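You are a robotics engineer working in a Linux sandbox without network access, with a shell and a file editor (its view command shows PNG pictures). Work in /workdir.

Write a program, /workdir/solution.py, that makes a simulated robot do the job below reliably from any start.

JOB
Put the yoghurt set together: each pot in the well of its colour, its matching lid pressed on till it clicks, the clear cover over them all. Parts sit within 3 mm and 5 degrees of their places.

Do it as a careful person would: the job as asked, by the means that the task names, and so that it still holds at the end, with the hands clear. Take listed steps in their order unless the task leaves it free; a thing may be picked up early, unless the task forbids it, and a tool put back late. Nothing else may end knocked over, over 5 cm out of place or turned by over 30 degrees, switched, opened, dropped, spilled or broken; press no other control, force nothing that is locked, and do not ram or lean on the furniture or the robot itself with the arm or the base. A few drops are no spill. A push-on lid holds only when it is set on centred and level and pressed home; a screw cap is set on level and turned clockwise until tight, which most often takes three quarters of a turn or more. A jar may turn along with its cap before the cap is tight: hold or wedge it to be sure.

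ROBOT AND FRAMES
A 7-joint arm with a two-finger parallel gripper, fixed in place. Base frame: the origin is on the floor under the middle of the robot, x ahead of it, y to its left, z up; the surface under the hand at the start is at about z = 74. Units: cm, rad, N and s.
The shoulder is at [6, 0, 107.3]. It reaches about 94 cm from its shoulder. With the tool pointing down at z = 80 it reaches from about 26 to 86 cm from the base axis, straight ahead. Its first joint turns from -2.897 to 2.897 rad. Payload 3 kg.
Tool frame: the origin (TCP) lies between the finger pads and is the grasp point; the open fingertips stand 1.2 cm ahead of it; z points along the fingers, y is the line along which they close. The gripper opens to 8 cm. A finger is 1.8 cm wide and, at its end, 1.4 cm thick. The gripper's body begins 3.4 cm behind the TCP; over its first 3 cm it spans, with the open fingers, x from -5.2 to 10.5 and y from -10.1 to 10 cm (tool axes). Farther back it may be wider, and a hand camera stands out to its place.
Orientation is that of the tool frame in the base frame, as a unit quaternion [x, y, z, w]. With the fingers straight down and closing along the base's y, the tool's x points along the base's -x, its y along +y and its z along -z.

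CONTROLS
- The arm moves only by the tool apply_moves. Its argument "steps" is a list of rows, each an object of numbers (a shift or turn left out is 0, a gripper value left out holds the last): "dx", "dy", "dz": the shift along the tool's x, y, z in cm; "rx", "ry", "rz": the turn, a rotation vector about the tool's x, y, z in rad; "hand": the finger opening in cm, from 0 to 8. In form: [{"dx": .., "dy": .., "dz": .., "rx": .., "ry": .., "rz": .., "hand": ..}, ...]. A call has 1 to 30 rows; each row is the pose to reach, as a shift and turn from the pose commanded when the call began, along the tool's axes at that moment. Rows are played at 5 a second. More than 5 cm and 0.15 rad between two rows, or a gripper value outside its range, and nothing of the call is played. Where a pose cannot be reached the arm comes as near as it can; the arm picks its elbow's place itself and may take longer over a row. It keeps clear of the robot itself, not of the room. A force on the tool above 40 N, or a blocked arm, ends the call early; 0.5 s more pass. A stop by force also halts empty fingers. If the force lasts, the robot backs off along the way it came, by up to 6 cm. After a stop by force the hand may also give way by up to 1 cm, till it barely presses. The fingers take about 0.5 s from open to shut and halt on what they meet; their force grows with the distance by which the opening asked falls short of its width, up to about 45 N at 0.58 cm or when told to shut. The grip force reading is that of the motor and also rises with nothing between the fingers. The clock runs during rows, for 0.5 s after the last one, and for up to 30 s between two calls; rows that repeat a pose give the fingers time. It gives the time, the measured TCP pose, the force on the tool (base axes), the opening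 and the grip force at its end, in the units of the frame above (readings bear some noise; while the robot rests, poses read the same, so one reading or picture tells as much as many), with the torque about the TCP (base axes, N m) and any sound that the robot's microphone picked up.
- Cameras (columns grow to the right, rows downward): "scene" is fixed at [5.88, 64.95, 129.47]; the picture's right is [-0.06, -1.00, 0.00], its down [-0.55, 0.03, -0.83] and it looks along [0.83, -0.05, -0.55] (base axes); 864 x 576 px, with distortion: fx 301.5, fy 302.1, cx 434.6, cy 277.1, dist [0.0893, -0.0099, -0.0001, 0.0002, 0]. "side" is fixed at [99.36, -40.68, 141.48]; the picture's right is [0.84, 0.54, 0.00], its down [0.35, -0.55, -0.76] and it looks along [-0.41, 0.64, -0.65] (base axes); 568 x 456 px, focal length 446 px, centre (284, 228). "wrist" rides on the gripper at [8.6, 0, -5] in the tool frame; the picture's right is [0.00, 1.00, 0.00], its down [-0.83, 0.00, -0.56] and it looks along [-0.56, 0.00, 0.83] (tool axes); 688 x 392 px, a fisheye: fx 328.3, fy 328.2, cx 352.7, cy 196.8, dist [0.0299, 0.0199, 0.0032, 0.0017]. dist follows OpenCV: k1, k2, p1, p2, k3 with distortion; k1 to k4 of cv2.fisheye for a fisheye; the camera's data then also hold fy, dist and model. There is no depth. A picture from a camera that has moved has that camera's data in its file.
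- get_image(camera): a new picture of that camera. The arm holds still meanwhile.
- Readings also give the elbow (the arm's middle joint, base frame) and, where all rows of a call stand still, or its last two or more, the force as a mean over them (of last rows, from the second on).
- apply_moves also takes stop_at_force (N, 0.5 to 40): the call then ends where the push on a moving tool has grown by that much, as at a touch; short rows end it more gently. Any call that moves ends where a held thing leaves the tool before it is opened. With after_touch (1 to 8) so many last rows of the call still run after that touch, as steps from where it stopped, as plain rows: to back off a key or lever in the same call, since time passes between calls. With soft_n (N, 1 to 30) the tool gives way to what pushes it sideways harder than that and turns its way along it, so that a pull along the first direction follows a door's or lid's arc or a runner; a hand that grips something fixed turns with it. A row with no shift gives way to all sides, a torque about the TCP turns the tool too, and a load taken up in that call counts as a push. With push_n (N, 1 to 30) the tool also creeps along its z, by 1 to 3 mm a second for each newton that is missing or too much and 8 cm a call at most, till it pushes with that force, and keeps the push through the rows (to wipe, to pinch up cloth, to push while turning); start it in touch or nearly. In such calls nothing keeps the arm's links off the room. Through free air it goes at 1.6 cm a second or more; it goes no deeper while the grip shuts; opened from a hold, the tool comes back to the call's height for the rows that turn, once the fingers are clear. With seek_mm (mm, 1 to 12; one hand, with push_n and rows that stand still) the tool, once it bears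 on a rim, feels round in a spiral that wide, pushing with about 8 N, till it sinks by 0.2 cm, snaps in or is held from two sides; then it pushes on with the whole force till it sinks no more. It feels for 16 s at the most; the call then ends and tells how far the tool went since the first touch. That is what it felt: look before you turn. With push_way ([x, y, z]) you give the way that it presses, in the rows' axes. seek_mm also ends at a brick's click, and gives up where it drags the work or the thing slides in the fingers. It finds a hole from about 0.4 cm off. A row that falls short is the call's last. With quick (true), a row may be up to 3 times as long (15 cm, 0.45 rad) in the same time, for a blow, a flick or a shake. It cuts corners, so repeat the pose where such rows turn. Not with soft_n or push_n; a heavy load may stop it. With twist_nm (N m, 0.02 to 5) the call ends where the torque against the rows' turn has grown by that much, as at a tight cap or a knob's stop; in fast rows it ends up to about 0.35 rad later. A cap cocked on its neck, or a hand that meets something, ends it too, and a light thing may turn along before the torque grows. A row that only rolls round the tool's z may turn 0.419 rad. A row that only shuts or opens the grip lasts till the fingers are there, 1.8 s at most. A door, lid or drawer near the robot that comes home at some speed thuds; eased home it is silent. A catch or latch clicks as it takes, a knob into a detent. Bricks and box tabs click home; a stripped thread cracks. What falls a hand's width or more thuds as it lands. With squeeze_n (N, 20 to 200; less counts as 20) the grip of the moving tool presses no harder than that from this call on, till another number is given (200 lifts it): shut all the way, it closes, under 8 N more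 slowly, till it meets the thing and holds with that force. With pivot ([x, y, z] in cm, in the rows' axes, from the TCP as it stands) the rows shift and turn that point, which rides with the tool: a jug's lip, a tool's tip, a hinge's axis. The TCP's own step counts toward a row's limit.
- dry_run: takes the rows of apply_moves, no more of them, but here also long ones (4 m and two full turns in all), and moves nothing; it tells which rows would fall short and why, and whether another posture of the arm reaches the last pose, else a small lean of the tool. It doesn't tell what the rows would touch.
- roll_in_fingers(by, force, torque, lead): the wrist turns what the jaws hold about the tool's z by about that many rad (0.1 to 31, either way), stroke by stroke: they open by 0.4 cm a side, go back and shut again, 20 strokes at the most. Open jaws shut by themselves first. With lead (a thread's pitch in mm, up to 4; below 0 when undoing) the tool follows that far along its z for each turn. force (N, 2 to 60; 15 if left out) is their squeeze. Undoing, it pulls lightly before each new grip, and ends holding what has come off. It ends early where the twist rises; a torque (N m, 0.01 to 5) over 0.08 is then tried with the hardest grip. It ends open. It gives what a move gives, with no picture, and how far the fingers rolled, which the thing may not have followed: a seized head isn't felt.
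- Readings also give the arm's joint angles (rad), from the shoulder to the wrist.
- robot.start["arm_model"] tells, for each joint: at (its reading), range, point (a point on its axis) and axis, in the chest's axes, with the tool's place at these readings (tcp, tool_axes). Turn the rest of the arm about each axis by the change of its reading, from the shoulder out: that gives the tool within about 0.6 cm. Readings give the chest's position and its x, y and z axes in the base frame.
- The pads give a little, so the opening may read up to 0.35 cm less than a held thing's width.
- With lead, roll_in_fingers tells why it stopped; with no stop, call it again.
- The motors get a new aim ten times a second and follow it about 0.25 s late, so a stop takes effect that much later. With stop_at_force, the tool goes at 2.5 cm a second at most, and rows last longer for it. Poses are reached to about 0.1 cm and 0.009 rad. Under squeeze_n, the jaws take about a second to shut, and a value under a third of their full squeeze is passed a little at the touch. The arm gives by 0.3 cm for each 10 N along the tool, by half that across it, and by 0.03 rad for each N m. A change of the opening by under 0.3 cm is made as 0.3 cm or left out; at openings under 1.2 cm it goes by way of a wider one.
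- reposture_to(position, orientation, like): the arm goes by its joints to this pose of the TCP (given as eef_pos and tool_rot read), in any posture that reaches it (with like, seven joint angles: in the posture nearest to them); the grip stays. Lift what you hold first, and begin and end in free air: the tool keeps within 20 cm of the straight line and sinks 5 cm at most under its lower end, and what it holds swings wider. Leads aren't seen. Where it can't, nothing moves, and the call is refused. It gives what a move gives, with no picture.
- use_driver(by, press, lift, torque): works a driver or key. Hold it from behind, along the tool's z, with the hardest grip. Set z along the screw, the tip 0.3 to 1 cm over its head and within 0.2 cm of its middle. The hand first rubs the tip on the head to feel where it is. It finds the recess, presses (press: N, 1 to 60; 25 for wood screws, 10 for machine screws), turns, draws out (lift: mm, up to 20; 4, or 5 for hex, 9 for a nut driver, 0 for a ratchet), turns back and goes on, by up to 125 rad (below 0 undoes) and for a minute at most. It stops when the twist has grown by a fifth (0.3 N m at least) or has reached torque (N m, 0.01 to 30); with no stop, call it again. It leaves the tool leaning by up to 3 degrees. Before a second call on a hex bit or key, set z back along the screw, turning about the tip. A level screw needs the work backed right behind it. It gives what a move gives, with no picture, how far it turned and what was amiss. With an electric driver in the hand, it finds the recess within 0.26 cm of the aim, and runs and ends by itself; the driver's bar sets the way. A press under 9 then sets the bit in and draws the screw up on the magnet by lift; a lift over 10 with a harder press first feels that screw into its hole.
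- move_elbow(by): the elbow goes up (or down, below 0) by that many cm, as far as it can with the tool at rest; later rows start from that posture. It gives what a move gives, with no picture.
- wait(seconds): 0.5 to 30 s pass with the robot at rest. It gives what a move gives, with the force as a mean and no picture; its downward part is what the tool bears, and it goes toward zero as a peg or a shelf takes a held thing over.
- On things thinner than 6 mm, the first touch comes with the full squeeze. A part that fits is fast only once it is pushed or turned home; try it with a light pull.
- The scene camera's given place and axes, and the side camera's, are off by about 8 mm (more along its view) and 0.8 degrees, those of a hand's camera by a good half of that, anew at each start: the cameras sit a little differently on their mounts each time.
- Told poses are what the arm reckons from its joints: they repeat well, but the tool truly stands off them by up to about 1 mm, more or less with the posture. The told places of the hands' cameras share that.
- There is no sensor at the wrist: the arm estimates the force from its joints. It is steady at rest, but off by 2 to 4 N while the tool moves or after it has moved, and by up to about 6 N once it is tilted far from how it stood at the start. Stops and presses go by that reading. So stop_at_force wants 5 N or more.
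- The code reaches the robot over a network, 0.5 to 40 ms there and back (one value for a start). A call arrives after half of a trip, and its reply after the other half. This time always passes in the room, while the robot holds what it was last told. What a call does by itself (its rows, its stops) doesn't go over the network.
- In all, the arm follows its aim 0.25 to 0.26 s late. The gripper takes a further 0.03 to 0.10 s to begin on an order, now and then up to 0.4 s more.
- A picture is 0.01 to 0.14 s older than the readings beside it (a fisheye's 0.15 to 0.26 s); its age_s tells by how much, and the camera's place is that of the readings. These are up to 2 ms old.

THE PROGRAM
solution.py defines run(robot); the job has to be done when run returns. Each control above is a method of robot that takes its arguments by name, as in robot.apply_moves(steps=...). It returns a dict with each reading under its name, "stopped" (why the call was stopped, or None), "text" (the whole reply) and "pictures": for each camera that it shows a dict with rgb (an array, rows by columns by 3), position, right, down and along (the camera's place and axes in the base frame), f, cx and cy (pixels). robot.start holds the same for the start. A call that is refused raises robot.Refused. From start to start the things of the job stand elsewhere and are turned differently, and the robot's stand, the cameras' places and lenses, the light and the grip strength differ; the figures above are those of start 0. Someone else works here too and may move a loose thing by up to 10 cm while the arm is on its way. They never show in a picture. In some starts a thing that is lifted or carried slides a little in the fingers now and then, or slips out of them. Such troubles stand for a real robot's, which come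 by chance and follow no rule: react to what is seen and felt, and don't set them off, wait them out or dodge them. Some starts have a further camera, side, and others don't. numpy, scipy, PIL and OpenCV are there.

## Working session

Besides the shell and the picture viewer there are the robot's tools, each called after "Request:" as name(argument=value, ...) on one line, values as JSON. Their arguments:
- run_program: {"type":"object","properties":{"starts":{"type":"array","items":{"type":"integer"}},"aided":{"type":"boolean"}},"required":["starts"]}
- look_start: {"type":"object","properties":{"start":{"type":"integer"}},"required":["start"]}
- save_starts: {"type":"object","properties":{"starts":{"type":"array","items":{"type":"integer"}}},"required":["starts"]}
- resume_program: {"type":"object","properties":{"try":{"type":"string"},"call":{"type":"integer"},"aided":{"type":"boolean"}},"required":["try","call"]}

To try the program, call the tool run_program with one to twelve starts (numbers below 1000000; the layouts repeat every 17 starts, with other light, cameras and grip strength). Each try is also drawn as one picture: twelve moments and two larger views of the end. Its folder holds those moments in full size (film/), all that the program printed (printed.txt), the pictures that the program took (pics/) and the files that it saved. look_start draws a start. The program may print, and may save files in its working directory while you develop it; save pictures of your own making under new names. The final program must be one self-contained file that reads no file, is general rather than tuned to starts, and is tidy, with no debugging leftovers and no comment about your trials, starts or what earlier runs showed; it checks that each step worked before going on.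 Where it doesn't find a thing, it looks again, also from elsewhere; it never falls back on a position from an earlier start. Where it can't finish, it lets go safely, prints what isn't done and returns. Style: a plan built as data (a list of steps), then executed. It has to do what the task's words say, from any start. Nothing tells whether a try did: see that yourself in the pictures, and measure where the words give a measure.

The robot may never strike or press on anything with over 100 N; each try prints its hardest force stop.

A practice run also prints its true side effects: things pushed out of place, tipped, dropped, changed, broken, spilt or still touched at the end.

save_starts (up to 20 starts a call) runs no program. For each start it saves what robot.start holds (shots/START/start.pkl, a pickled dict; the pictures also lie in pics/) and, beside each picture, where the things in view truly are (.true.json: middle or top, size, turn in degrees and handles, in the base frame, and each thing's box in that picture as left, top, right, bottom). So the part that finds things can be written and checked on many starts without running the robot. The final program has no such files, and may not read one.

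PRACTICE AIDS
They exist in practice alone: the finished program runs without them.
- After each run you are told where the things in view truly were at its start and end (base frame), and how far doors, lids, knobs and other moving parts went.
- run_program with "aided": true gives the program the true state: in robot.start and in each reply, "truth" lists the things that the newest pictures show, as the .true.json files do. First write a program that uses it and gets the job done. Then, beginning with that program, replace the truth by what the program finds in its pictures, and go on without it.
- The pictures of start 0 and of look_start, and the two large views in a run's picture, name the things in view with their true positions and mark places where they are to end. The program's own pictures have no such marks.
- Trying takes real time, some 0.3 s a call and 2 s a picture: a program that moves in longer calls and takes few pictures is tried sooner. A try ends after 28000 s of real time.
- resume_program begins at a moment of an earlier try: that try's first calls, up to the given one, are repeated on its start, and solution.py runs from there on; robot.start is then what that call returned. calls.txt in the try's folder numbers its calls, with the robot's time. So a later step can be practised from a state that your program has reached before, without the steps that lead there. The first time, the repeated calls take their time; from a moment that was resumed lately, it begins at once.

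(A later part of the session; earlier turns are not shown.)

```bash
cd /workdir; cat > tools_list.py <<'E'
import json,glob,pickle,sys,numpy as np
for s in range(17):
    d=pickle.load(open(f'shots/{s}/start.pkl','rb'))
    th={}
    for f in glob.glob(f'shots/{s}/pics/*.true.json'):
        for t in json.load(open(f))['things']: th[t['name']]=t
    print('==',s,d['eef_pos'],d['tool_rot'],d['chest position'],d['arm_model']['point'][0],list(d['pictures']), d['pictures']['scene']['position'])
    for n,t in th.items(): print('   ',n,t['centre'],t['size'],t['yaw'],t['tilt'],t['foot_top_z'], 'r=%.0f'%np.hypot(t['centre'][0]-6,t['centre'][1]), {k:v for k,v in t.items() if k not in('name','centre','size','yaw','tilt','foot_top_z','box')})
E
python3 tools_list.py
```

```text
== 0 [18.07, 36.62, 101.07] [-0.001, 1.0, 0.0, 0.0] [0.0, -0.0, 107.31] [6.0, 0.0, 0.0] ['scene', 'wrist', 'side'] [  5.88  64.95 129.47]
    yoghurt maker [64.1, 33.5, 76.7] [23.6, 23.6, 5.5] 139.0 0 [74.0, 79.5] r=67 {}
    red stoneware pot [39.5, 36.8, 77.5] [5.0, 5.0, 7.0] -168.0 0 [74.0, 81.0] r=50 {}
    orange stoneware pot [55.1, 63.1, 77.5] [5.0, 5.0, 7.0] 166.0 0 [74.0, 81.0] r=80 {}
    yellow stoneware pot [43.6, 57.4, 77.5] [5.0, 5.0, 7.0] 57.0 0 [74.0, 81.0] r=69 {}
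    green stoneware pot [56.0, 74.1, 77.5] [5.0, 5.0, 7.0] 102.0 0 [74.0, 81.0] r=89 {}
    blue stoneware pot [30.6, 57.9, 77.5] [5.0, 5.0, 7.0] 120.0 0 [74.0, 81.0] r=63 {}
    purple stoneware pot [53.2, 54.7, 77.5] [5.0, 5.0, 7.0] 45.0 0 [74.0, 81.0] r=72 {}
    clear dome cover [88.0, 15.5, 78.9] [22.7, 22.7, 9.8] -46.0 0 [74.0, 83.8] r=83 {}
    red pot lid [69.6, 5.3, 74.7] [5.6, 5.6, 1.5] 111.0 0 [74.0, 75.5] r=64 {}
    orange pot lid [31.1, 42.5, 74.7] [5.6, 5.6, 1.5] 145.0 0 [74.0, 75.5] r=49 {}
    yellow pot lid [39.0, 48.1, 74.7] [5.6, 5.6, 1.5] -31.0 0 [74.0, 75.5] r=58 {}
    green pot lid [83.4, -5.1, 74.7] [5.6, 5.6, 1.5] 114.0 0 [74.0, 75.5] r=78 {}
    blue pot lid [59.2, 14.5, 74.7] [5.6, 5.6, 1.5] -137.0 0 [74.0, 75.5] r=55 {}
    purple pot lid [52.1, 19.7, 74.7] [5.6, 5.6, 1.5] 58.0 0 [74.0, 75.5] r=50 {}
== 1 [47.55, 9.62, 105.11] [-0.001, 1.0, 0.0, 0.001] [0.0, -0.0, 107.31] [6.0, 0.0, 0.0] ['scene', 'wrist', 'side'] [ 40.06  64.37 145.21]
    yoghurt maker [63.4, 13.0, 76.7] [23.6, 23.6, 5.5] -56.0 0 [74.0, 79.5] r=59 {}
    red stoneware pot [71.8, 31.3, 77.5] [5.0, 5.0, 7.0] -102.0 0 [74.0, 81.0] r=73 {}
    orange stoneware pot [60.8, 32.3, 77.5] [5.0, 5.0, 7.0] 46.0 0 [74.0, 81.0] r=64 {}
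    yellow stoneware pot [38.9, 44.7, 77.5] [5.0, 5.0, 7.0] -46.0 0 [74.0, 81.0] r=56 {}
    green stoneware pot [71.4, 47.2, 77.5] [5.0, 5.0, 7.0] 151.0 0 [74.0, 81.0] r=81 {}
    blue stoneware pot [48.9, 3.6, 77.5] [5.0, 5.0, 7.0] 149.0 0 [74.0, 81.0] r=43 {}
    purple stoneware pot [38.0, 24.4, 77.5] [5.0, 5.0, 7.0] 99.0 0 [74.0, 81.0] r=40 {}
    clear dome cover [83.6, -6.5, 78.9] [22.7, 22.7, 9.8] -48.0 0 [74.0, 83.8] r=78 {}
    red pot lid [61.2, -11.6, 74.7] [5.6, 5.6, 1.5] 5.0 0 [74.0, 75.5] r=56 {}
    orange pot lid [32.3, 32.0, 74.7] [5.6, 5.6, 1.5] 96.0 0 [74.0, 75.5] r=41 {}
    yellow pot lid [46.9, 35.4, 74.7] [5.6, 5.6, 1.5] 37.0 0 [74.0, 75.5] r=54 {}
    green pot lid [87.5, -26.0, 74.7] [5.6, 5.6, 1.5] 39.0 0 [74.0, 75.5] r=86 {}
    blue pot lid [71.6, -21.3, 74.7] [5.6, 5.6, 1.5] -15.0 0 [74.0, 75.5] r=69 {}
    purple pot lid [67.8, 55.6, 74.7] [5.6, 5.6, 1.5] 26.0 0 [74.0, 75.5] r=83 {}
== 2 [54.87, 5.32, 109.53] [-0.002, 1.0, -0.001, -0.002] [0.01, -0.0, 107.29] [6.0, 0.0, 0.0] ['scene', 'wrist', 'side'] [ 39.56  64.53 145.23]
    yoghurt maker [44.6, 36.6, 76.7] [23.6, 23.6, 5.5] -49.0 0 [74.0, 79.5] r=53 {}
    red stoneware pot [30.7, 62.9, 77.5] [5.0, 5.0, 7.0] 8.0 0 [74.0, 81.0] r=68 {}
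    orange stoneware pot [22.5, 72.2, 77.5] [5.0, 5.0, 7.0] -29.0 0 [74.0, 81.0] r=74 {}
    yellow stoneware pot [9.7, 71.5, 77.5] [5.0, 5.0, 7.0] 152.0 0 [74.0, 81.0] r=72 {}
    green stoneware pot [20.0, 82.4, 77.5] [5.0, 5.0, 7.0] 171.0 0 [74.0, 81.0] r=84 {}
    blue stoneware pot [39.7, 59.4, 77.5] [5.0, 5.0, 7.0] 131.0 0 [74.0, 81.0] r=68 {}
    purple stoneware pot [61.8, 43.0, 77.5] [5.0, 5.0, 7.0] -13.0 0 [74.0, 81.0] r=70 {}
    clear dome cover [65.6, 14.3, 78.9] [22.7, 22.7, 9.8] -59.0 0 [74.0, 83.8] r=61 {}
    red pot lid [35.5, 19.9, 74.7] [5.6, 5.6, 1.5] 32.0 0 [74.0, 75.5] r=36 {}
    orange pot lid [16.6, 57.5, 74.7] [5.6, 5.6, 1.5] 85.0 0 [74.0, 75.5] r=58 {}
    yellow pot lid [26.1, 52.8, 74.7] [5.6, 5.6, 1.5] -65.0 0 [74.0, 75.5] r=56 {}
    green pot lid [55.7, -2.9, 74.7] [5.6, 5.6, 1.5] -62.0 0 [74.0, 75.5] r=50 {}
    blue pot lid [47.8, 3.8, 74.7] [5.6, 5.6, 1.5] -3.0 0 [74.0, 75.5] r=42 {}
    purple pot lid [37.1, 70.9, 74.7] [5.6, 5.6, 1.5] -174.0 0 [74.0, 75.5] r=77 {}
== 3 [42.79, -3.26, 104.04] [0.0, 1.0, 0.0, 0.0] [0.0, 0.0, 107.3] [6.0, 0.0, 0.0] ['scene', 'wrist', 'side'] [ 40.22  64.48 145.17]
    yoghurt maker [51.2, 9.0, 76.7] [23.6, 23.6, 5.5] -89.0 0 [74.0, 79.5] r=46 {}
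    red stoneware pot [27.9, 24.1, 77.5] [5.0, 5.0, 7.0] 91.0 0 [74.0, 81.0] r=33 {}
    orange stoneware pot [61.3, 37.1, 77.5] [5.0, 5.0, 7.0] 147.0 0 [74.0, 81.0] r=67 {}
    yellow stoneware pot [36.0, 55.2, 77.5] [5.0, 5.0, 7.0] -91.0 0 [74.0, 81.0] r=63 {}
    green stoneware pot [44.2, 55.0, 77.5] [5.0, 5.0, 7.0] 31.0 0 [74.0, 81.0] r=67 {}
    blue stoneware pot [52.6, 33.4, 77.5] [5.0, 5.0, 7.0] 2.0 0 [74.0, 81.0] r=57 {}
    purple stoneware pot [38.8, 35.7, 77.5] [5.0, 5.0, 7.0] -82.0 0 [74.0, 81.0] r=48 {}
    clear dome cover [62.7, -18.2, 78.9] [22.7, 22.7, 9.8] -156.0 0 [74.0, 83.8] r=60 {}
    red pot lid [34.5, -5.6, 74.7] [5.6, 5.6, 1.5] 173.0 0 [74.0, 75.5] r=29 {}
    orange pot lid [78.0, 44.3, 74.7] [5.6, 5.6, 1.5] 119.0 0 [74.0, 75.5] r=85 {}
    yellow pot lid [32.0, 8.3, 74.7] [5.6, 5.6, 1.5] 81.0 0 [74.0, 75.5] r=27 {}
    green pot lid [50.8, -40.3, 74.7] [5.6, 5.6, 1.5] 68.0 0 [74.0, 75.5] r=60 {}
    blue pot lid [44.7, -28.5, 74.7] [5.6, 5.6, 1.5] -41.0 0 [74.0, 75.5] r=48 {}
    purple pot lid [38.9, 26.8, 74.7] [5.6, 5.6, 1.5] 37.0 0 [74.0, 75.5] r=42 {}
== 4 [39.42, 11.34, 107.18] [0.0, 1.0, 0.0, 0.0] [-0.02, -0.0, 107.3] [6.0, 0.0, 0.0] ['scene', 'wrist', 'side'] [ 21.93  64.54 145.12]
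    yoghurt maker [40.3, 64.9, 76.7] [23.6, 23.6, 5.5] 179.0 0 [74.0, 79.5] r=73 {}
    red stoneware pot [-4.3, 58.3, 77.5] [5.0, 5.0, 7.0] 83.0 0 [74.0, 81.0] r=59 {}
    orange stoneware pot [5.4, 82.3, 77.5] [5.0, 5.0, 7.0] 45.0 0 [74.0, 81.0] r=82 {}
    yellow stoneware pot [15.9, 45.1, 77.5] [5.0, 5.0, 7.0] -175.0 0 [74.0, 81.0] r=46 {}
    green stoneware pot [8.1, 73.6, 77.5] [5.0, 5.0, 7.0] -164.0 0 [74.0, 81.0] r=74 {}
    blue stoneware pot [18.3, 54.8, 77.5] [5.0, 5.0, 7.0] -44.0 0 [74.0, 81.0] r=56 {}
    purple stoneware pot [16.0, 68.1, 77.5] [5.0, 5.0, 7.0] -52.0 0 [74.0, 81.0] r=69 {}
    clear dome cover [69.9, 57.4, 78.9] [22.7, 22.7, 9.8] -13.0 0 [74.0, 83.8] r=86 {}
    red pot lid [48.1, 46.4, 74.7] [5.6, 5.6, 1.5] 100.0 0 [74.0, 75.5] r=63 {}
    orange pot lid [36.9, 47.6, 74.7] [5.6, 5.6, 1.5] -173.0 0 [74.0, 75.5] r=57 {}
    yellow pot lid [5.8, 65.5, 74.7] [5.6, 5.6, 1.5] 74.0 0 [74.0, 75.5] r=66 {}
    green pot lid [78.9, 36.9, 74.7] [5.6, 5.6, 1.5] -52.0 0 [74.0, 75.5] r=82 {}
    blue pot lid [64.5, 38.7, 74.7] [5.6, 5.6, 1.5] 158.0 0 [74.0, 75.5] r=70 {}
    purple pot lid [7.1, 48.3, 74.7] [5.6, 5.6, 1.5] 164.0 0 [74.0, 75.5] r=48 {}
== 5 [41.12, 36.08, 104.27] [0.0, 1.0, 0.0, 0.0] [-0.0, -0.01, 107.28] [6.0, 0.0, 0.0] ['scene', 'wrist', 'side'] [ 39.77  64.51 129.16]
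    yoghurt maker [57.8, 45.9, 76.7] [23.6, 23.6, 5.5] -31.0 0 [74.0, 79.5] r=69 {}
    red stoneware pot [27.5, 43.8, 77.5] [5.0, 5.0, 7.0] 89.0 0 [74.0, 81.0] r=49 {}
    orange stoneware pot [49.2, 64.3, 77.5] [5.0, 5.0, 7.0] -34.0 0 [74.0, 81.0] r=77 {}
    yellow stoneware pot [16.1, 54.3, 77.5] [5.0, 5.0, 7.0] -78.0 0 [74.0, 81.0] r=55 {}
    green stoneware pot [44.7, 81.4, 77.5] [5.0, 5.0, 7.0] 51.0 0 [74.0, 81.0] r=90 {}
    blue stoneware pot [39.8, 36.2, 77.5] [5.0, 5.0, 7.0] -127.0 0 [74.0, 81.0] r=50 {}
    purple stoneware pot [38.5, 47.9, 77.5] [5.0, 5.0, 7.0] 119.0 0 [74.0, 81.0] r=58 {}
    clear dome cover [85.4, 32.5, 78.9] [22.7, 22.7, 9.8] -37.0 0 [74.0, 83.8] r=86 {}
    red pot lid [74.9, 16.3, 74.7] [5.6, 5.6, 1.5] -9.0 0 [74.0, 75.5] r=71 {}
    orange pot lid [36.7, 70.1, 74.7] [5.6, 5.6, 1.5] 164.0 0 [74.0, 75.5] r=77 {}
    yellow pot lid [23.4, 64.2, 74.7] [5.6, 5.6, 1.5] -68.0 0 [74.0, 75.5] r=67 {}
    green pot lid [83.7, 12.6, 74.7] [5.6, 5.6, 1.5] 61.0 0 [74.0, 75.5] r=79 {}
    blue pot lid [55.5, 26.3, 74.7] [5.6, 5.6, 1.5] 56.0 0 [74.0, 75.5] r=56 {}
    purple pot lid [31.4, 58.2, 74.7] [5.6, 5.6, 1.5] 53.0 0 [74.0, 75.5] r=64 {}
== 6 [9.72, 43.85, 104.28] [0.0, 1.0, 0.001, 0.001] [0.0, 0.01, 107.31] [6.0, 0.0, 0.0] ['scene', 'wrist', 'side'] [ 22.14  49.97 145.02]
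    yoghurt maker [47.5, 32.3, 76.7] [23.6, 23.6, 5.5] 142.0 0 [74.0, 79.5] r=53 {}
    red stoneware pot [11.2, 62.2, 77.5] [5.0, 5.0, 7.0] -136.0 0 [74.0, 81.0] r=62 {}
    orange stoneware pot [42.2, 59.6, 77.5] [5.0, 5.0, 7.0] 170.0 0 [74.0, 81.0] r=70 {}
    yellow stoneware pot [20.4, 67.7, 77.5] [5.0, 5.0, 7.0] -171.0 0 [74.0, 81.0] r=69 {}
    green stoneware pot [47.3, 78.6, 77.5] [5.0, 5.0, 7.0] 178.0 0 [74.0, 81.0] r=89 {}
    blue stoneware pot [64.8, 44.7, 77.5] [5.0, 5.0, 7.0] 2.0 0 [74.0, 81.0] r=74 {}
    purple stoneware pot [55.7, 49.9, 77.5] [5.0, 5.0, 7.0] 37.0 0 [74.0, 81.0] r=70 {}
    clear dome cover [79.5, 25.9, 78.9] [22.7, 22.7, 9.8] -34.0 0 [74.0, 83.8] r=78 {}
    red pot lid [58.3, 16.3, 74.7] [5.6, 5.6, 1.5] -23.0 0 [74.0, 75.5] r=55 {}
    orange pot lid [9.9, 45.1, 74.7] [5.6, 5.6, 1.5] -91.0 0 [74.0, 75.5] r=45 {}
    yellow pot lid [26.3, 33.5, 74.7] [5.6, 5.6, 1.5] 38.0 0 [74.0, 75.5] r=39 {}
    green pot lid [77.1, 5.1, 74.7] [5.6, 5.6, 1.5] -46.0 0 [74.0, 75.5] r=71 {}
    blue pot lid [64.9, 12.1, 74.7] [5.6, 5.6, 1.5] -123.0 0 [74.0, 75.5] r=60 {}
    purple pot lid [28.1, 51.9, 74.7] [5.6, 5.6, 1.5] -170.0 0 [74.0, 75.5] r=56 {}
== 7 [10.45, 43.24, 105.45] [0.0, 1.0, 0.0, 0.0] [-0.0, -0.01, 107.28] [6.0, 0.0, 0.0] ['scene', 'wrist', 'side'] [ 22.27  49.82 145.01]
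    yoghurt maker [61.0, 37.8, 76.7] [23.6, 23.6, 5.5] -28.0 0 [74.0, 79.5] r=67 {}
    red stoneware pot [25.3, 62.1, 77.5] [5.0, 5.0, 7.0] 45.0 0 [74.0, 81.0] r=65 {}
    orange stoneware pot [38.7, 50.7, 77.5] [5.0, 5.0, 7.0] 39.0 0 [74.0, 81.0] r=60 {}
    yellow stoneware pot [20.0, 47.5, 77.5] [5.0, 5.0, 7.0] -101.0 0 [74.0, 81.0] r=50 {}
    green stoneware pot [32.8, 68.9, 77.5] [5.0, 5.0, 7.0] -79.0 0 [74.0, 81.0] r=74 {}
    blue stoneware pot [37.4, 42.2, 77.5] [5.0, 5.0, 7.0] -32.0 0 [74.0, 81.0] r=53 {}
    purple stoneware pot [26.9, 41.5, 77.5] [5.0, 5.0, 7.0] -169.0 0 [74.0, 81.0] r=46 {}
    clear dome cover [94.6, 18.8, 78.9] [22.7, 22.7, 9.8] 134.0 0 [74.0, 83.8] r=91 {}
    red pot lid [54.1, 17.9, 74.7] [5.6, 5.6, 1.5] -28.0 0 [74.0, 75.5] r=51 {}
    orange pot lid [47.8, 24.4, 74.7] [5.6, 5.6, 1.5] -35.0 0 [74.0, 75.5] r=48 {}
    yellow pot lid [37.8, 31.6, 74.7] [5.6, 5.6, 1.5] 51.0 0 [74.0, 75.5] r=45 {}
    green pot lid [85.0, -1.4, 74.7] [5.6, 5.6, 1.5] -147.0 0 [74.0, 75.5] r=79 {}
    blue pot lid [71.5, 19.1, 74.7] [5.6, 5.6, 1.5] -15.0 0 [74.0, 75.5] r=68 {}
    purple pot lid [51.0, 56.1, 74.7] [5.6, 5.6, 1.5] -146.0 0 [74.0, 75.5] r=72 {}
== 8 [43.31, 31.25, 101.27] [0.0, 1.0, 0.0, 0.0] [-0.01, 0.01, 107.3] [6.0, 0.0, 0.0] ['scene', 'wrist', 'side'] [ 39.98  64.55 129.05]
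    yoghurt maker [55.5, 33.6, 76.7] [23.6, 23.6, 5.5] -31.0 0 [74.0, 79.5] r=60 {}
    red stoneware pot [41.4, 22.5, 77.5] [5.0, 5.0, 7.0] 157.0 0 [74.0, 81.0] r=42 {}
    orange stoneware pot [45.9, 55.5, 77.5] [5.0, 5.0, 7.0] 138.0 0 [74.0, 81.0] r=68 {}
    yellow stoneware pot [21.8, 40.6, 77.5] [5.0, 5.0, 7.0] -85.0 0 [74.0, 81.0] r=44 {}
    green stoneware pot [23.3, 61.2, 77.5] [5.0, 5.0, 7.0] 76.0 0 [74.0, 81.0] r=64 {}
    blue stoneware pot [37.0, 72.6, 77.5] [5.0, 5.0, 7.0] -135.0 0 [74.0, 81.0] r=79 {}
    purple stoneware pot [39.7, 60.6, 77.5] [5.0, 5.0, 7.0] -27.0 0 [74.0, 81.0] r=69 {}
    clear dome cover [86.9, 20.5, 78.9] [22.7, 22.7, 9.8] -32.0 0 [74.0, 83.8] r=83 {}
    red pot lid [59.1, 9.1, 74.7] [5.6, 5.6, 1.5] 179.0 0 [74.0, 75.5] r=54 {}
    orange pot lid [14.1, 46.0, 74.7] [5.6, 5.6, 1.5] -56.0 0 [74.0, 75.5] r=47 {}
    yellow pot lid [38.9, 49.6, 74.7] [5.6, 5.6, 1.5] -31.0 0 [74.0, 75.5] r=60 {}
    green pot lid [75.2, 2.0, 74.7] [5.6, 5.6, 1.5] -156.0 0 [74.0, 75.5] r=69 {}
    blue pot lid [70.6, 9.9, 74.7] [5.6, 5.6, 1.5] -33.0 0 [74.0, 75.5] r=65 {}
    purple pot lid [36.6, 37.3, 74.7] [5.6, 5.6, 1.5] 80.0 0 [74.0, 75.5] r=48 {}
    leaflet [72.0, 60.4, 87.3] [42.0, 19.3, 26.5] -31.0 0 [74.0, 100.5] r=89 {}
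== 9 [37.69, 32.91, 103.59] [0.0, 1.0, 0.0, 0.0] [0.01, -0.0, 107.3] [6.0, 0.0, 0.0] ['scene', 'wrist', 'side'] [ 40.48  64.6  129.21]
    yoghurt maker [55.1, 19.6, 76.7] [23.6, 23.6, 5.5] -55.0 0 [74.0, 79.5] r=53 {}
    red stoneware pot [30.7, 45.3, 77.5] [5.0, 5.0, 7.0] -52.0 0 [74.0, 81.0] r=52 {}
    orange stoneware pot [25.2, 39.1, 77.5] [5.0, 5.0, 7.0] -95.0 0 [74.0, 81.0] r=44 {}
    yellow stoneware pot [28.7, 61.6, 77.5] [5.0, 5.0, 7.0] 166.0 0 [74.0, 81.0] r=66 {}
    green stoneware pot [32.1, 23.3, 77.5] [5.0, 5.0, 7.0] 30.0 0 [74.0, 81.0] r=35 {}
    blue stoneware pot [53.1, -1.9, 77.5] [5.0, 5.0, 7.0] -76.0 0 [74.0, 81.0] r=47 {}
    purple stoneware pot [68.3, 33.1, 77.5] [5.0, 5.0, 7.0] 59.0 0 [74.0, 81.0] r=71 {}
    clear dome cover [78.1, -0.4, 78.9] [22.7, 22.7, 9.8] -53.0 0 [74.0, 83.8] r=72 {}
    red pot lid [56.4, -12.0, 74.7] [5.6, 5.6, 1.5] 35.0 0 [74.0, 75.5] r=52 {}
    orange pot lid [44.2, 65.9, 74.7] [5.6, 5.6, 1.5] -68.0 0 [74.0, 75.5] r=76 {}
    yellow pot lid [47.6, 37.0, 74.7] [5.6, 5.6, 1.5] 30.0 0 [74.0, 75.5] r=56 {}
    green pot lid [63.6, -9.1, 74.7] [5.6, 5.6, 1.5] -56.0 0 [74.0, 75.5] r=58 {}
    blue pot lid [79.4, -23.9, 74.7] [5.6, 5.6, 1.5] 122.0 0 [74.0, 75.5] r=77 {}
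    purple pot lid [50.2, 54.8, 74.7] [5.6, 5.6, 1.5] -168.0 0 [74.0, 75.5] r=70 {}
== 10 [41.33, 10.41, 103.2] [0.0, 1.0, 0.0, 0.0] [-0.0, -0.0, 107.3] [6.0, 0.0, 0.0] ['scene', 'wrist', 'side'] [ 22.68  64.61 129.35]
    yoghurt maker [66.2, 7.6, 76.7] [23.6, 23.6, 5.5] 36.0 0 [74.0, 79.5] r=61 {}
    red stoneware pot [42.4, 18.3, 77.5] [5.0, 5.0, 7.0] -170.0 0 [74.0, 81.0] r=41 {}
    orange stoneware pot [72.4, 29.9, 77.5] [5.0, 5.0, 7.0] -59.0 0 [74.0, 81.0] r=73 {}
    yellow stoneware pot [57.8, 38.8, 77.5] [5.0, 5.0, 7.0] -130.0 0 [74.0, 81.0] r=65 {}
    green stoneware pot [58.6, 54.9, 77.5] [5.0, 5.0, 7.0] -83.0 0 [74.0, 81.0] r=76 {}
    blue stoneware pot [55.7, 23.0, 77.5] [5.0, 5.0, 7.0] 134.0 0 [74.0, 81.0] r=55 {}
    purple stoneware pot [44.9, 32.5, 77.5] [5.0, 5.0, 7.0] -72.0 0 [74.0, 81.0] r=51 {}
    clear dome cover [94.8, -12.9, 78.9] [22.7, 22.7, 9.8] -43.0 0 [74.0, 83.8] r=90 {}
    red pot lid [64.6, -14.7, 74.7] [5.6, 5.6, 1.5] 118.0 0 [74.0, 75.5] r=60 {}
    orange pot lid [46.5, 55.6, 74.7] [5.6, 5.6, 1.5] 94.0 0 [74.0, 75.5] r=69 {}
    yellow pot lid [62.4, 46.3, 74.7] [5.6, 5.6, 1.5] 140.0 0 [74.0, 75.5] r=73 {}
    green pot lid [77.5, -28.9, 74.7] [5.6, 5.6, 1.5] 169.0 0 [74.0, 75.5] r=77 {}
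    blue pot lid [71.9, -20.4, 74.7] [5.6, 5.6, 1.5] 130.0 0 [74.0, 75.5] r=69 {}
    purple pot lid [40.4, 41.9, 74.7] [5.6, 5.6, 1.5] 136.0 0 [74.0, 75.5] r=54 {}
== 11 [47.52, 9.73, 104.78] [0.001, 1.0, 0.0, -0.001] [0.02, -0.01, 107.31] [6.0, 0.0, 0.0] ['scene', 'wrist', 'side'] [ 40.31  49.67 145.1 ]
    yoghurt maker [71.1, 15.9, 76.7] [23.6, 23.6, 5.5] -49.0 0 [74.0, 79.5] r=67 {}
    red stoneware pot [69.9, 38.9, 77.5] [5.0, 5.0, 7.0] -148.0 0 [74.0, 81.0] r=75 {}
    orange stoneware pot [42.9, 29.6, 77.5] [5.0, 5.0, 7.0] 88.0 0 [74.0, 81.0] r=47 {}
    yellow stoneware pot [32.2, 47.8, 77.5] [5.0, 5.0, 7.0] 37.0 0 [74.0, 81.0] r=55 {}
    green stoneware pot [61.7, 56.1, 77.5] [5.0, 5.0, 7.0] -142.0 0 [74.0, 81.0] r=79 {}
    blue stoneware pot [61.0, 45.1, 77.5] [5.0, 5.0, 7.0] -166.0 0 [74.0, 81.0] r=71 {}
    purple stoneware pot [33.9, 34.7, 77.5] [5.0, 5.0, 7.0] -112.0 0 [74.0, 81.0] r=45 {}
    clear dome cover [94.5, -1.5, 78.9] [22.7, 22.7, 9.8] 141.0 0 [74.0, 83.8] r=89 {}
    red pot lid [52.0, 10.1, 74.7] [5.6, 5.6, 1.5] 38.0 0 [74.0, 75.5] r=47 {}
    orange pot lid [52.4, 58.1, 74.7] [5.6, 5.6, 1.5] 137.0 0 [74.0, 75.5] r=74 {}
    yellow pot lid [58.9, 33.8, 74.7] [5.6, 5.6, 1.5] -26.0 0 [74.0, 75.5] r=63 {}
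    green pot lid [85.7, -19.3, 74.7] [5.6, 5.6, 1.5] 121.0 0 [74.0, 75.5] r=82 {}
    blue pot lid [71.4, -9.8, 74.7] [5.6, 5.6, 1.5] 149.0 0 [74.0, 75.5] r=66 {}
    purple pot lid [52.3, 41.0, 74.7] [5.6, 5.6, 1.5] -67.0 0 [74.0, 75.5] r=62 {}
== 12 [41.7, 5.3, 109.52] [0.0, 1.0, -0.001, -0.001] [0.0, 0.0, 107.29] [6.0, 0.0, 0.0] ['scene', 'wrist', 'side'] [  5.2   64.41 145.21]
    yoghurt maker [51.1, 36.5, 76.7] [23.6, 23.6, 5.5] 140.0 0 [74.0, 79.5] r=58 {}
    red stoneware pot [31.0, 24.8, 77.5] [5.0, 5.0, 7.0] -57.0 0 [74.0, 81.0] r=35 {}
    orange stoneware pot [32.0, 57.0, 77.5] [5.0, 5.0, 7.0] 156.0 0 [74.0, 81.0] r=63 {}
    yellow stoneware pot [26.7, 64.1, 77.5] [5.0, 5.0, 7.0] 52.0 0 [74.0, 81.0] r=67 {}
    green stoneware pot [11.2, 55.4, 77.5] [5.0, 5.0, 7.0] -119.0 0 [74.0, 81.0] r=56 {}
    blue stoneware pot [19.4, 34.9, 77.5] [5.0, 5.0, 7.0] -149.0 0 [74.0, 81.0] r=37 {}
    purple stoneware pot [16.1, 45.4, 77.5] [5.0, 5.0, 7.0] 149.0 0 [74.0, 81.0] r=47 {}
    clear dome cover [88.1, 25.4, 78.9] [22.7, 22.7, 9.8] -149.0 0 [74.0, 83.8] r=86 {}
    red pot lid [59.2, 11.3, 74.7] [5.6, 5.6, 1.5] 23.0 0 [74.0, 75.5] r=54 {}
    orange pot lid [26.3, 44.4, 74.7] [5.6, 5.6, 1.5] -174.0 0 [74.0, 75.5] r=49 {}
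    yellow pot lid [39.6, 52.4, 74.7] [5.6, 5.6, 1.5] 36.0 0 [74.0, 75.5] r=62 {}
    green pot lid [79.1, 0.4, 74.7] [5.6, 5.6, 1.5] -48.0 0 [74.0, 75.5] r=73 {}
    blue pot lid [75.1, 9.9, 74.7] [5.6, 5.6, 1.5] 62.0 0 [74.0, 75.5] r=70 {}
    purple pot lid [40.7, 20.6, 74.7] [5.6, 5.6, 1.5] 60.0 0 [74.0, 75.5] r=40 {}
== 13 [37.39, 19.34, 109.67] [0.0, 1.0, 0.0, 0.0] [0.02, -0.0, 107.3] [6.0, 0.0, 0.0] ['scene', 'wrist', 'side'] [ 40.14  49.58 145.1 ]
    yoghurt maker [71.8, 16.5, 76.7] [23.6, 23.6, 5.5] -50.0 0 [74.0, 79.5] r=68 {}
    red stoneware pot [45.7, 36.2, 77.5] [5.0, 5.0, 7.0] -77.0 0 [74.0, 81.0] r=54 {}
    orange stoneware pot [55.3, 41.2, 77.5] [5.0, 5.0, 7.0] -175.0 0 [74.0, 81.0] r=64 {}
    yellow stoneware pot [55.0, 29.7, 77.5] [5.0, 5.0, 7.0] 110.0 0 [74.0, 81.0] r=57 {}
    green stoneware pot [29.3, 37.4, 77.5] [5.0, 5.0, 7.0] 7.0 0 [74.0, 81.0] r=44 {}
    blue stoneware pot [67.1, 59.0, 77.5] [5.0, 5.0, 7.0] 13.0 0 [74.0, 81.0] r=85 {}
    purple stoneware pot [59.6, 65.3, 77.5] [5.0, 5.0, 7.0] -132.0 0 [74.0, 81.0] r=84 {}
    clear dome cover [91.9, -11.4, 78.9] [22.7, 22.7, 9.8] 127.0 0 [74.0, 83.8] r=87 {}
    red pot lid [52.2, 8.9, 74.7] [5.6, 5.6, 1.5] 12.0 0 [74.0, 75.5] r=47 {}
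    orange pot lid [62.6, 46.5, 74.7] [5.6, 5.6, 1.5] -96.0 0 [74.0, 75.5] r=73 {}
    yellow pot lid [37.6, 47.6, 74.7] [5.6, 5.6, 1.5] -17.0 0 [74.0, 75.5] r=57 {}
    green pot lid [75.4, -22.1, 74.7] [5.6, 5.6, 1.5] -48.0 0 [74.0, 75.5] r=73 {}
    blue pot lid [61.2, -4.3, 74.7] [5.6, 5.6, 1.5] 172.0 0 [74.0, 75.5] r=55 {}
    purple pot lid [45.9, 23.9, 74.7] [5.6, 5.6, 1.5] -156.0 0 [74.0, 75.5] r=47 {}
== 14 [29.89, 46.62, 107.01] [0.0, 1.0, 0.0, 0.0] [0.02, -0.01, 107.3] [6.0, 0.0, 0.0] ['scene', 'wrist', 'side'] [ 39.66 -49.43 145.24]
    yoghurt maker [72.3, 6.0, 76.7] [23.6, 23.6, 5.5] -54.0 0 [74.0, 79.5] r=67 {}
    red stoneware pot [51.5, 5.3, 77.5] [5.0, 5.0, 7.0] -111.0 0 [74.0, 81.0] r=46 {}
    orange stoneware pot [56.0, 54.8, 77.5] [5.0, 5.0, 7.0] -130.0 0 [74.0, 81.0] r=74 {}
    yellow stoneware pot [63.3, 49.5, 77.5] [5.0, 5.0, 7.0] -4.0 0 [74.0, 81.0] r=76 {}
    green stoneware pot [46.1, 16.4, 77.5] [5.0, 5.0, 7.0] 87.0 0 [74.0, 81.0] r=43 {}
    blue stoneware pot [64.8, 35.3, 77.5] [5.0, 5.0, 7.0] 109.0 0 [74.0, 81.0] r=69 {}
    purple stoneware pot [33.6, 37.7, 77.5] [5.0, 5.0, 7.0] -158.0 0 [74.0, 81.0] r=47 {}
    clear dome cover [87.0, -15.3, 78.9] [22.7, 22.7, 9.8] -50.0 0 [74.0, 83.8] r=82 {}
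    red pot lid [61.5, -8.5, 74.7] [5.6, 5.6, 1.5] -132.0 0 [74.0, 75.5] r=56 {}
    orange pot lid [38.3, 22.4, 74.7] [5.6, 5.6, 1.5] -29.0 0 [74.0, 75.5] r=39 {}
    yellow pot lid [54.7, 21.5, 74.7] [5.6, 5.6, 1.5] 157.0 0 [74.0, 75.5] r=53 {}
    green pot lid [71.1, -24.4, 74.7] [5.6, 5.6, 1.5] -73.0 0 [74.0, 75.5] r=70 {}
    blue pot lid [63.4, -17.4, 74.7] [5.6, 5.6, 1.5] -159.0 0 [74.0, 75.5] r=60 {}
    purple pot lid [45.4, 30.9, 74.7] [5.6, 5.6, 1.5] -27.0 0 [74.0, 75.5] r=50 {}
== 15 [33.42, 36.81, 106.49] [-0.001, 1.0, 0.0, 0.0] [0.01, 0.02, 107.31] [6.0, 0.0, 0.0] ['scene', 'wrist', 'side'] [ 22.51  64.86 145.15]
    yoghurt maker [69.2, 30.4, 76.7] [23.6, 23.6, 5.5] -44.0 0 [74.0, 79.5] r=70 {}
    red stoneware pot [58.7, 46.4, 77.5] [5.0, 5.0, 7.0] 94.0 0 [74.0, 81.0] r=70 {}
    orange stoneware pot [81.4, 43.6, 77.5] [5.0, 5.0, 7.0] 128.0 0 [74.0, 81.0] r=87 {}
    yellow stoneware pot [31.7, 55.5, 77.5] [5.0, 5.0, 7.0] -129.0 0 [74.0, 81.0] r=61 {}
    green stoneware pot [40.8, 65.2, 77.5] [5.0, 5.0, 7.0] -153.0 0 [74.0, 81.0] r=74 {}
    blue stoneware pot [51.4, 36.5, 77.5] [5.0, 5.0, 7.0] -122.0 0 [74.0, 81.0] r=58 {}
    purple stoneware pot [62.1, 56.5, 77.5] [5.0, 5.0, 7.0] 112.0 0 [74.0, 81.0] r=80 {}
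    clear dome cover [90.9, 15.2, 78.9] [22.7, 22.7, 9.8] -39.0 0 [74.0, 83.8] r=86 {}
    red pot lid [64.9, 10.4, 74.7] [5.6, 5.6, 1.5] -164.0 0 [74.0, 75.5] r=60 {}
    orange pot lid [36.0, 42.3, 74.7] [5.6, 5.6, 1.5] -95.0 0 [74.0, 75.5] r=52 {}
    yellow pot lid [73.9, 50.2, 74.7] [5.6, 5.6, 1.5] 121.0 0 [74.0, 75.5] r=84 {}
    green pot lid [86.8, -9.9, 74.7] [5.6, 5.6, 1.5] 56.0 0 [74.0, 75.5] r=81 {}
    blue pot lid [83.3, -1.6, 74.7] [5.6, 5.6, 1.5] 150.0 0 [74.0, 75.5] r=77 {}
    purple pot lid [45.0, 46.2, 74.7] [5.6, 5.6, 1.5] -136.0 0 [74.0, 75.5] r=60 {}
== 16 [30.92, 42.53, 100.55] [0.0, 1.0, 0.001, 0.0] [0.0, -0.0, 107.29] [6.0, 0.0, 0.0] ['scene', 'wrist', 'side'] [ 22.28 -49.26 145.35]
    yoghurt maker [52.9, 46.7, 76.7] [23.6, 23.6, 5.5] 173.0 0 [74.0, 79.5] r=66 {}
    red stoneware pot [5.8, 45.4, 77.5] [5.0, 5.0, 7.0] 36.0 0 [74.0, 81.0] r=45 {}
    orange stoneware pot [22.3, 34.4, 77.5] [5.0, 5.0, 7.0] 142.0 0 [74.0, 81.0] r=38 {}
    yellow stoneware pot [2.7, 65.5, 77.5] [5.0, 5.0, 7.0] -116.0 0 [74.0, 81.0] r=66 {}
    green stoneware pot [30.4, 57.3, 77.5] [5.0, 5.0, 7.0] 100.0 0 [74.0, 81.0] r=62 {}
    blue stoneware pot [27.7, 47.2, 77.5] [5.0, 5.0, 7.0] -83.0 0 [74.0, 81.0] r=52 {}
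    purple stoneware pot [26.9, 76.0, 77.5] [5.0, 5.0, 7.0] -49.0 0 [74.0, 81.0] r=79 {}
    clear dome cover [84.1, 42.3, 78.9] [22.7, 22.7, 9.8] -18.0 0 [74.0, 83.8] r=89 {}
    red pot lid [46.7, 28.7, 74.7] [5.6, 5.6, 1.5] 81.0 0 [74.0, 75.5] r=50 {}
    orange pot lid [15.3, 58.3, 74.7] [5.6, 5.6, 1.5] 20.0 0 [74.0, 75.5] r=59 {}
    yellow pot lid [35.2, 69.8, 74.7] [5.6, 5.6, 1.5] -113.0 0 [74.0, 75.5] r=76 {}
    green pot lid [74.2, 25.7, 74.7] [5.6, 5.6, 1.5] -104.0 0 [74.0, 75.5] r=73 {}
    blue pot lid [55.1, 26.8, 74.7] [5.6, 5.6, 1.5] -76.0 0 [74.0, 75.5] r=56 {}
    purple pot lid [32.9, 33.1, 74.7] [5.6, 5.6, 1.5] -105.0 0 [74.0, 75.5] r=43 {}
```

```bash
cd /workdir; mkdir -p v; python3 -c "
import cv2,numpy as np
for nm,rng in (('a',range(0,6)),('b',range(6,12)),('c',range(12,17))):
    ims=[cv2.imread(f'shots/{s}/pics/000_scene.png') for s in rng]
    ims=[cv2.resize(i,(864,576)) for i in ims]
    while len(ims)<6: ims.append(ims[0]*0)
    cv2.imwrite(f'v/scene_{nm}.png',np.vstack([np.hstack(ims[i:i+2]) for i in (0,2,4)]))
im=cv2.imread('shots/0/pics/000_side.png'); cv2.imwrite('v/s0.png',cv2.resize(im[50:420,200:568],None,fx=3.5,fy=3.5,interpolation=cv2.INTER_CUBIC))
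"
```

```text
(no output)
```

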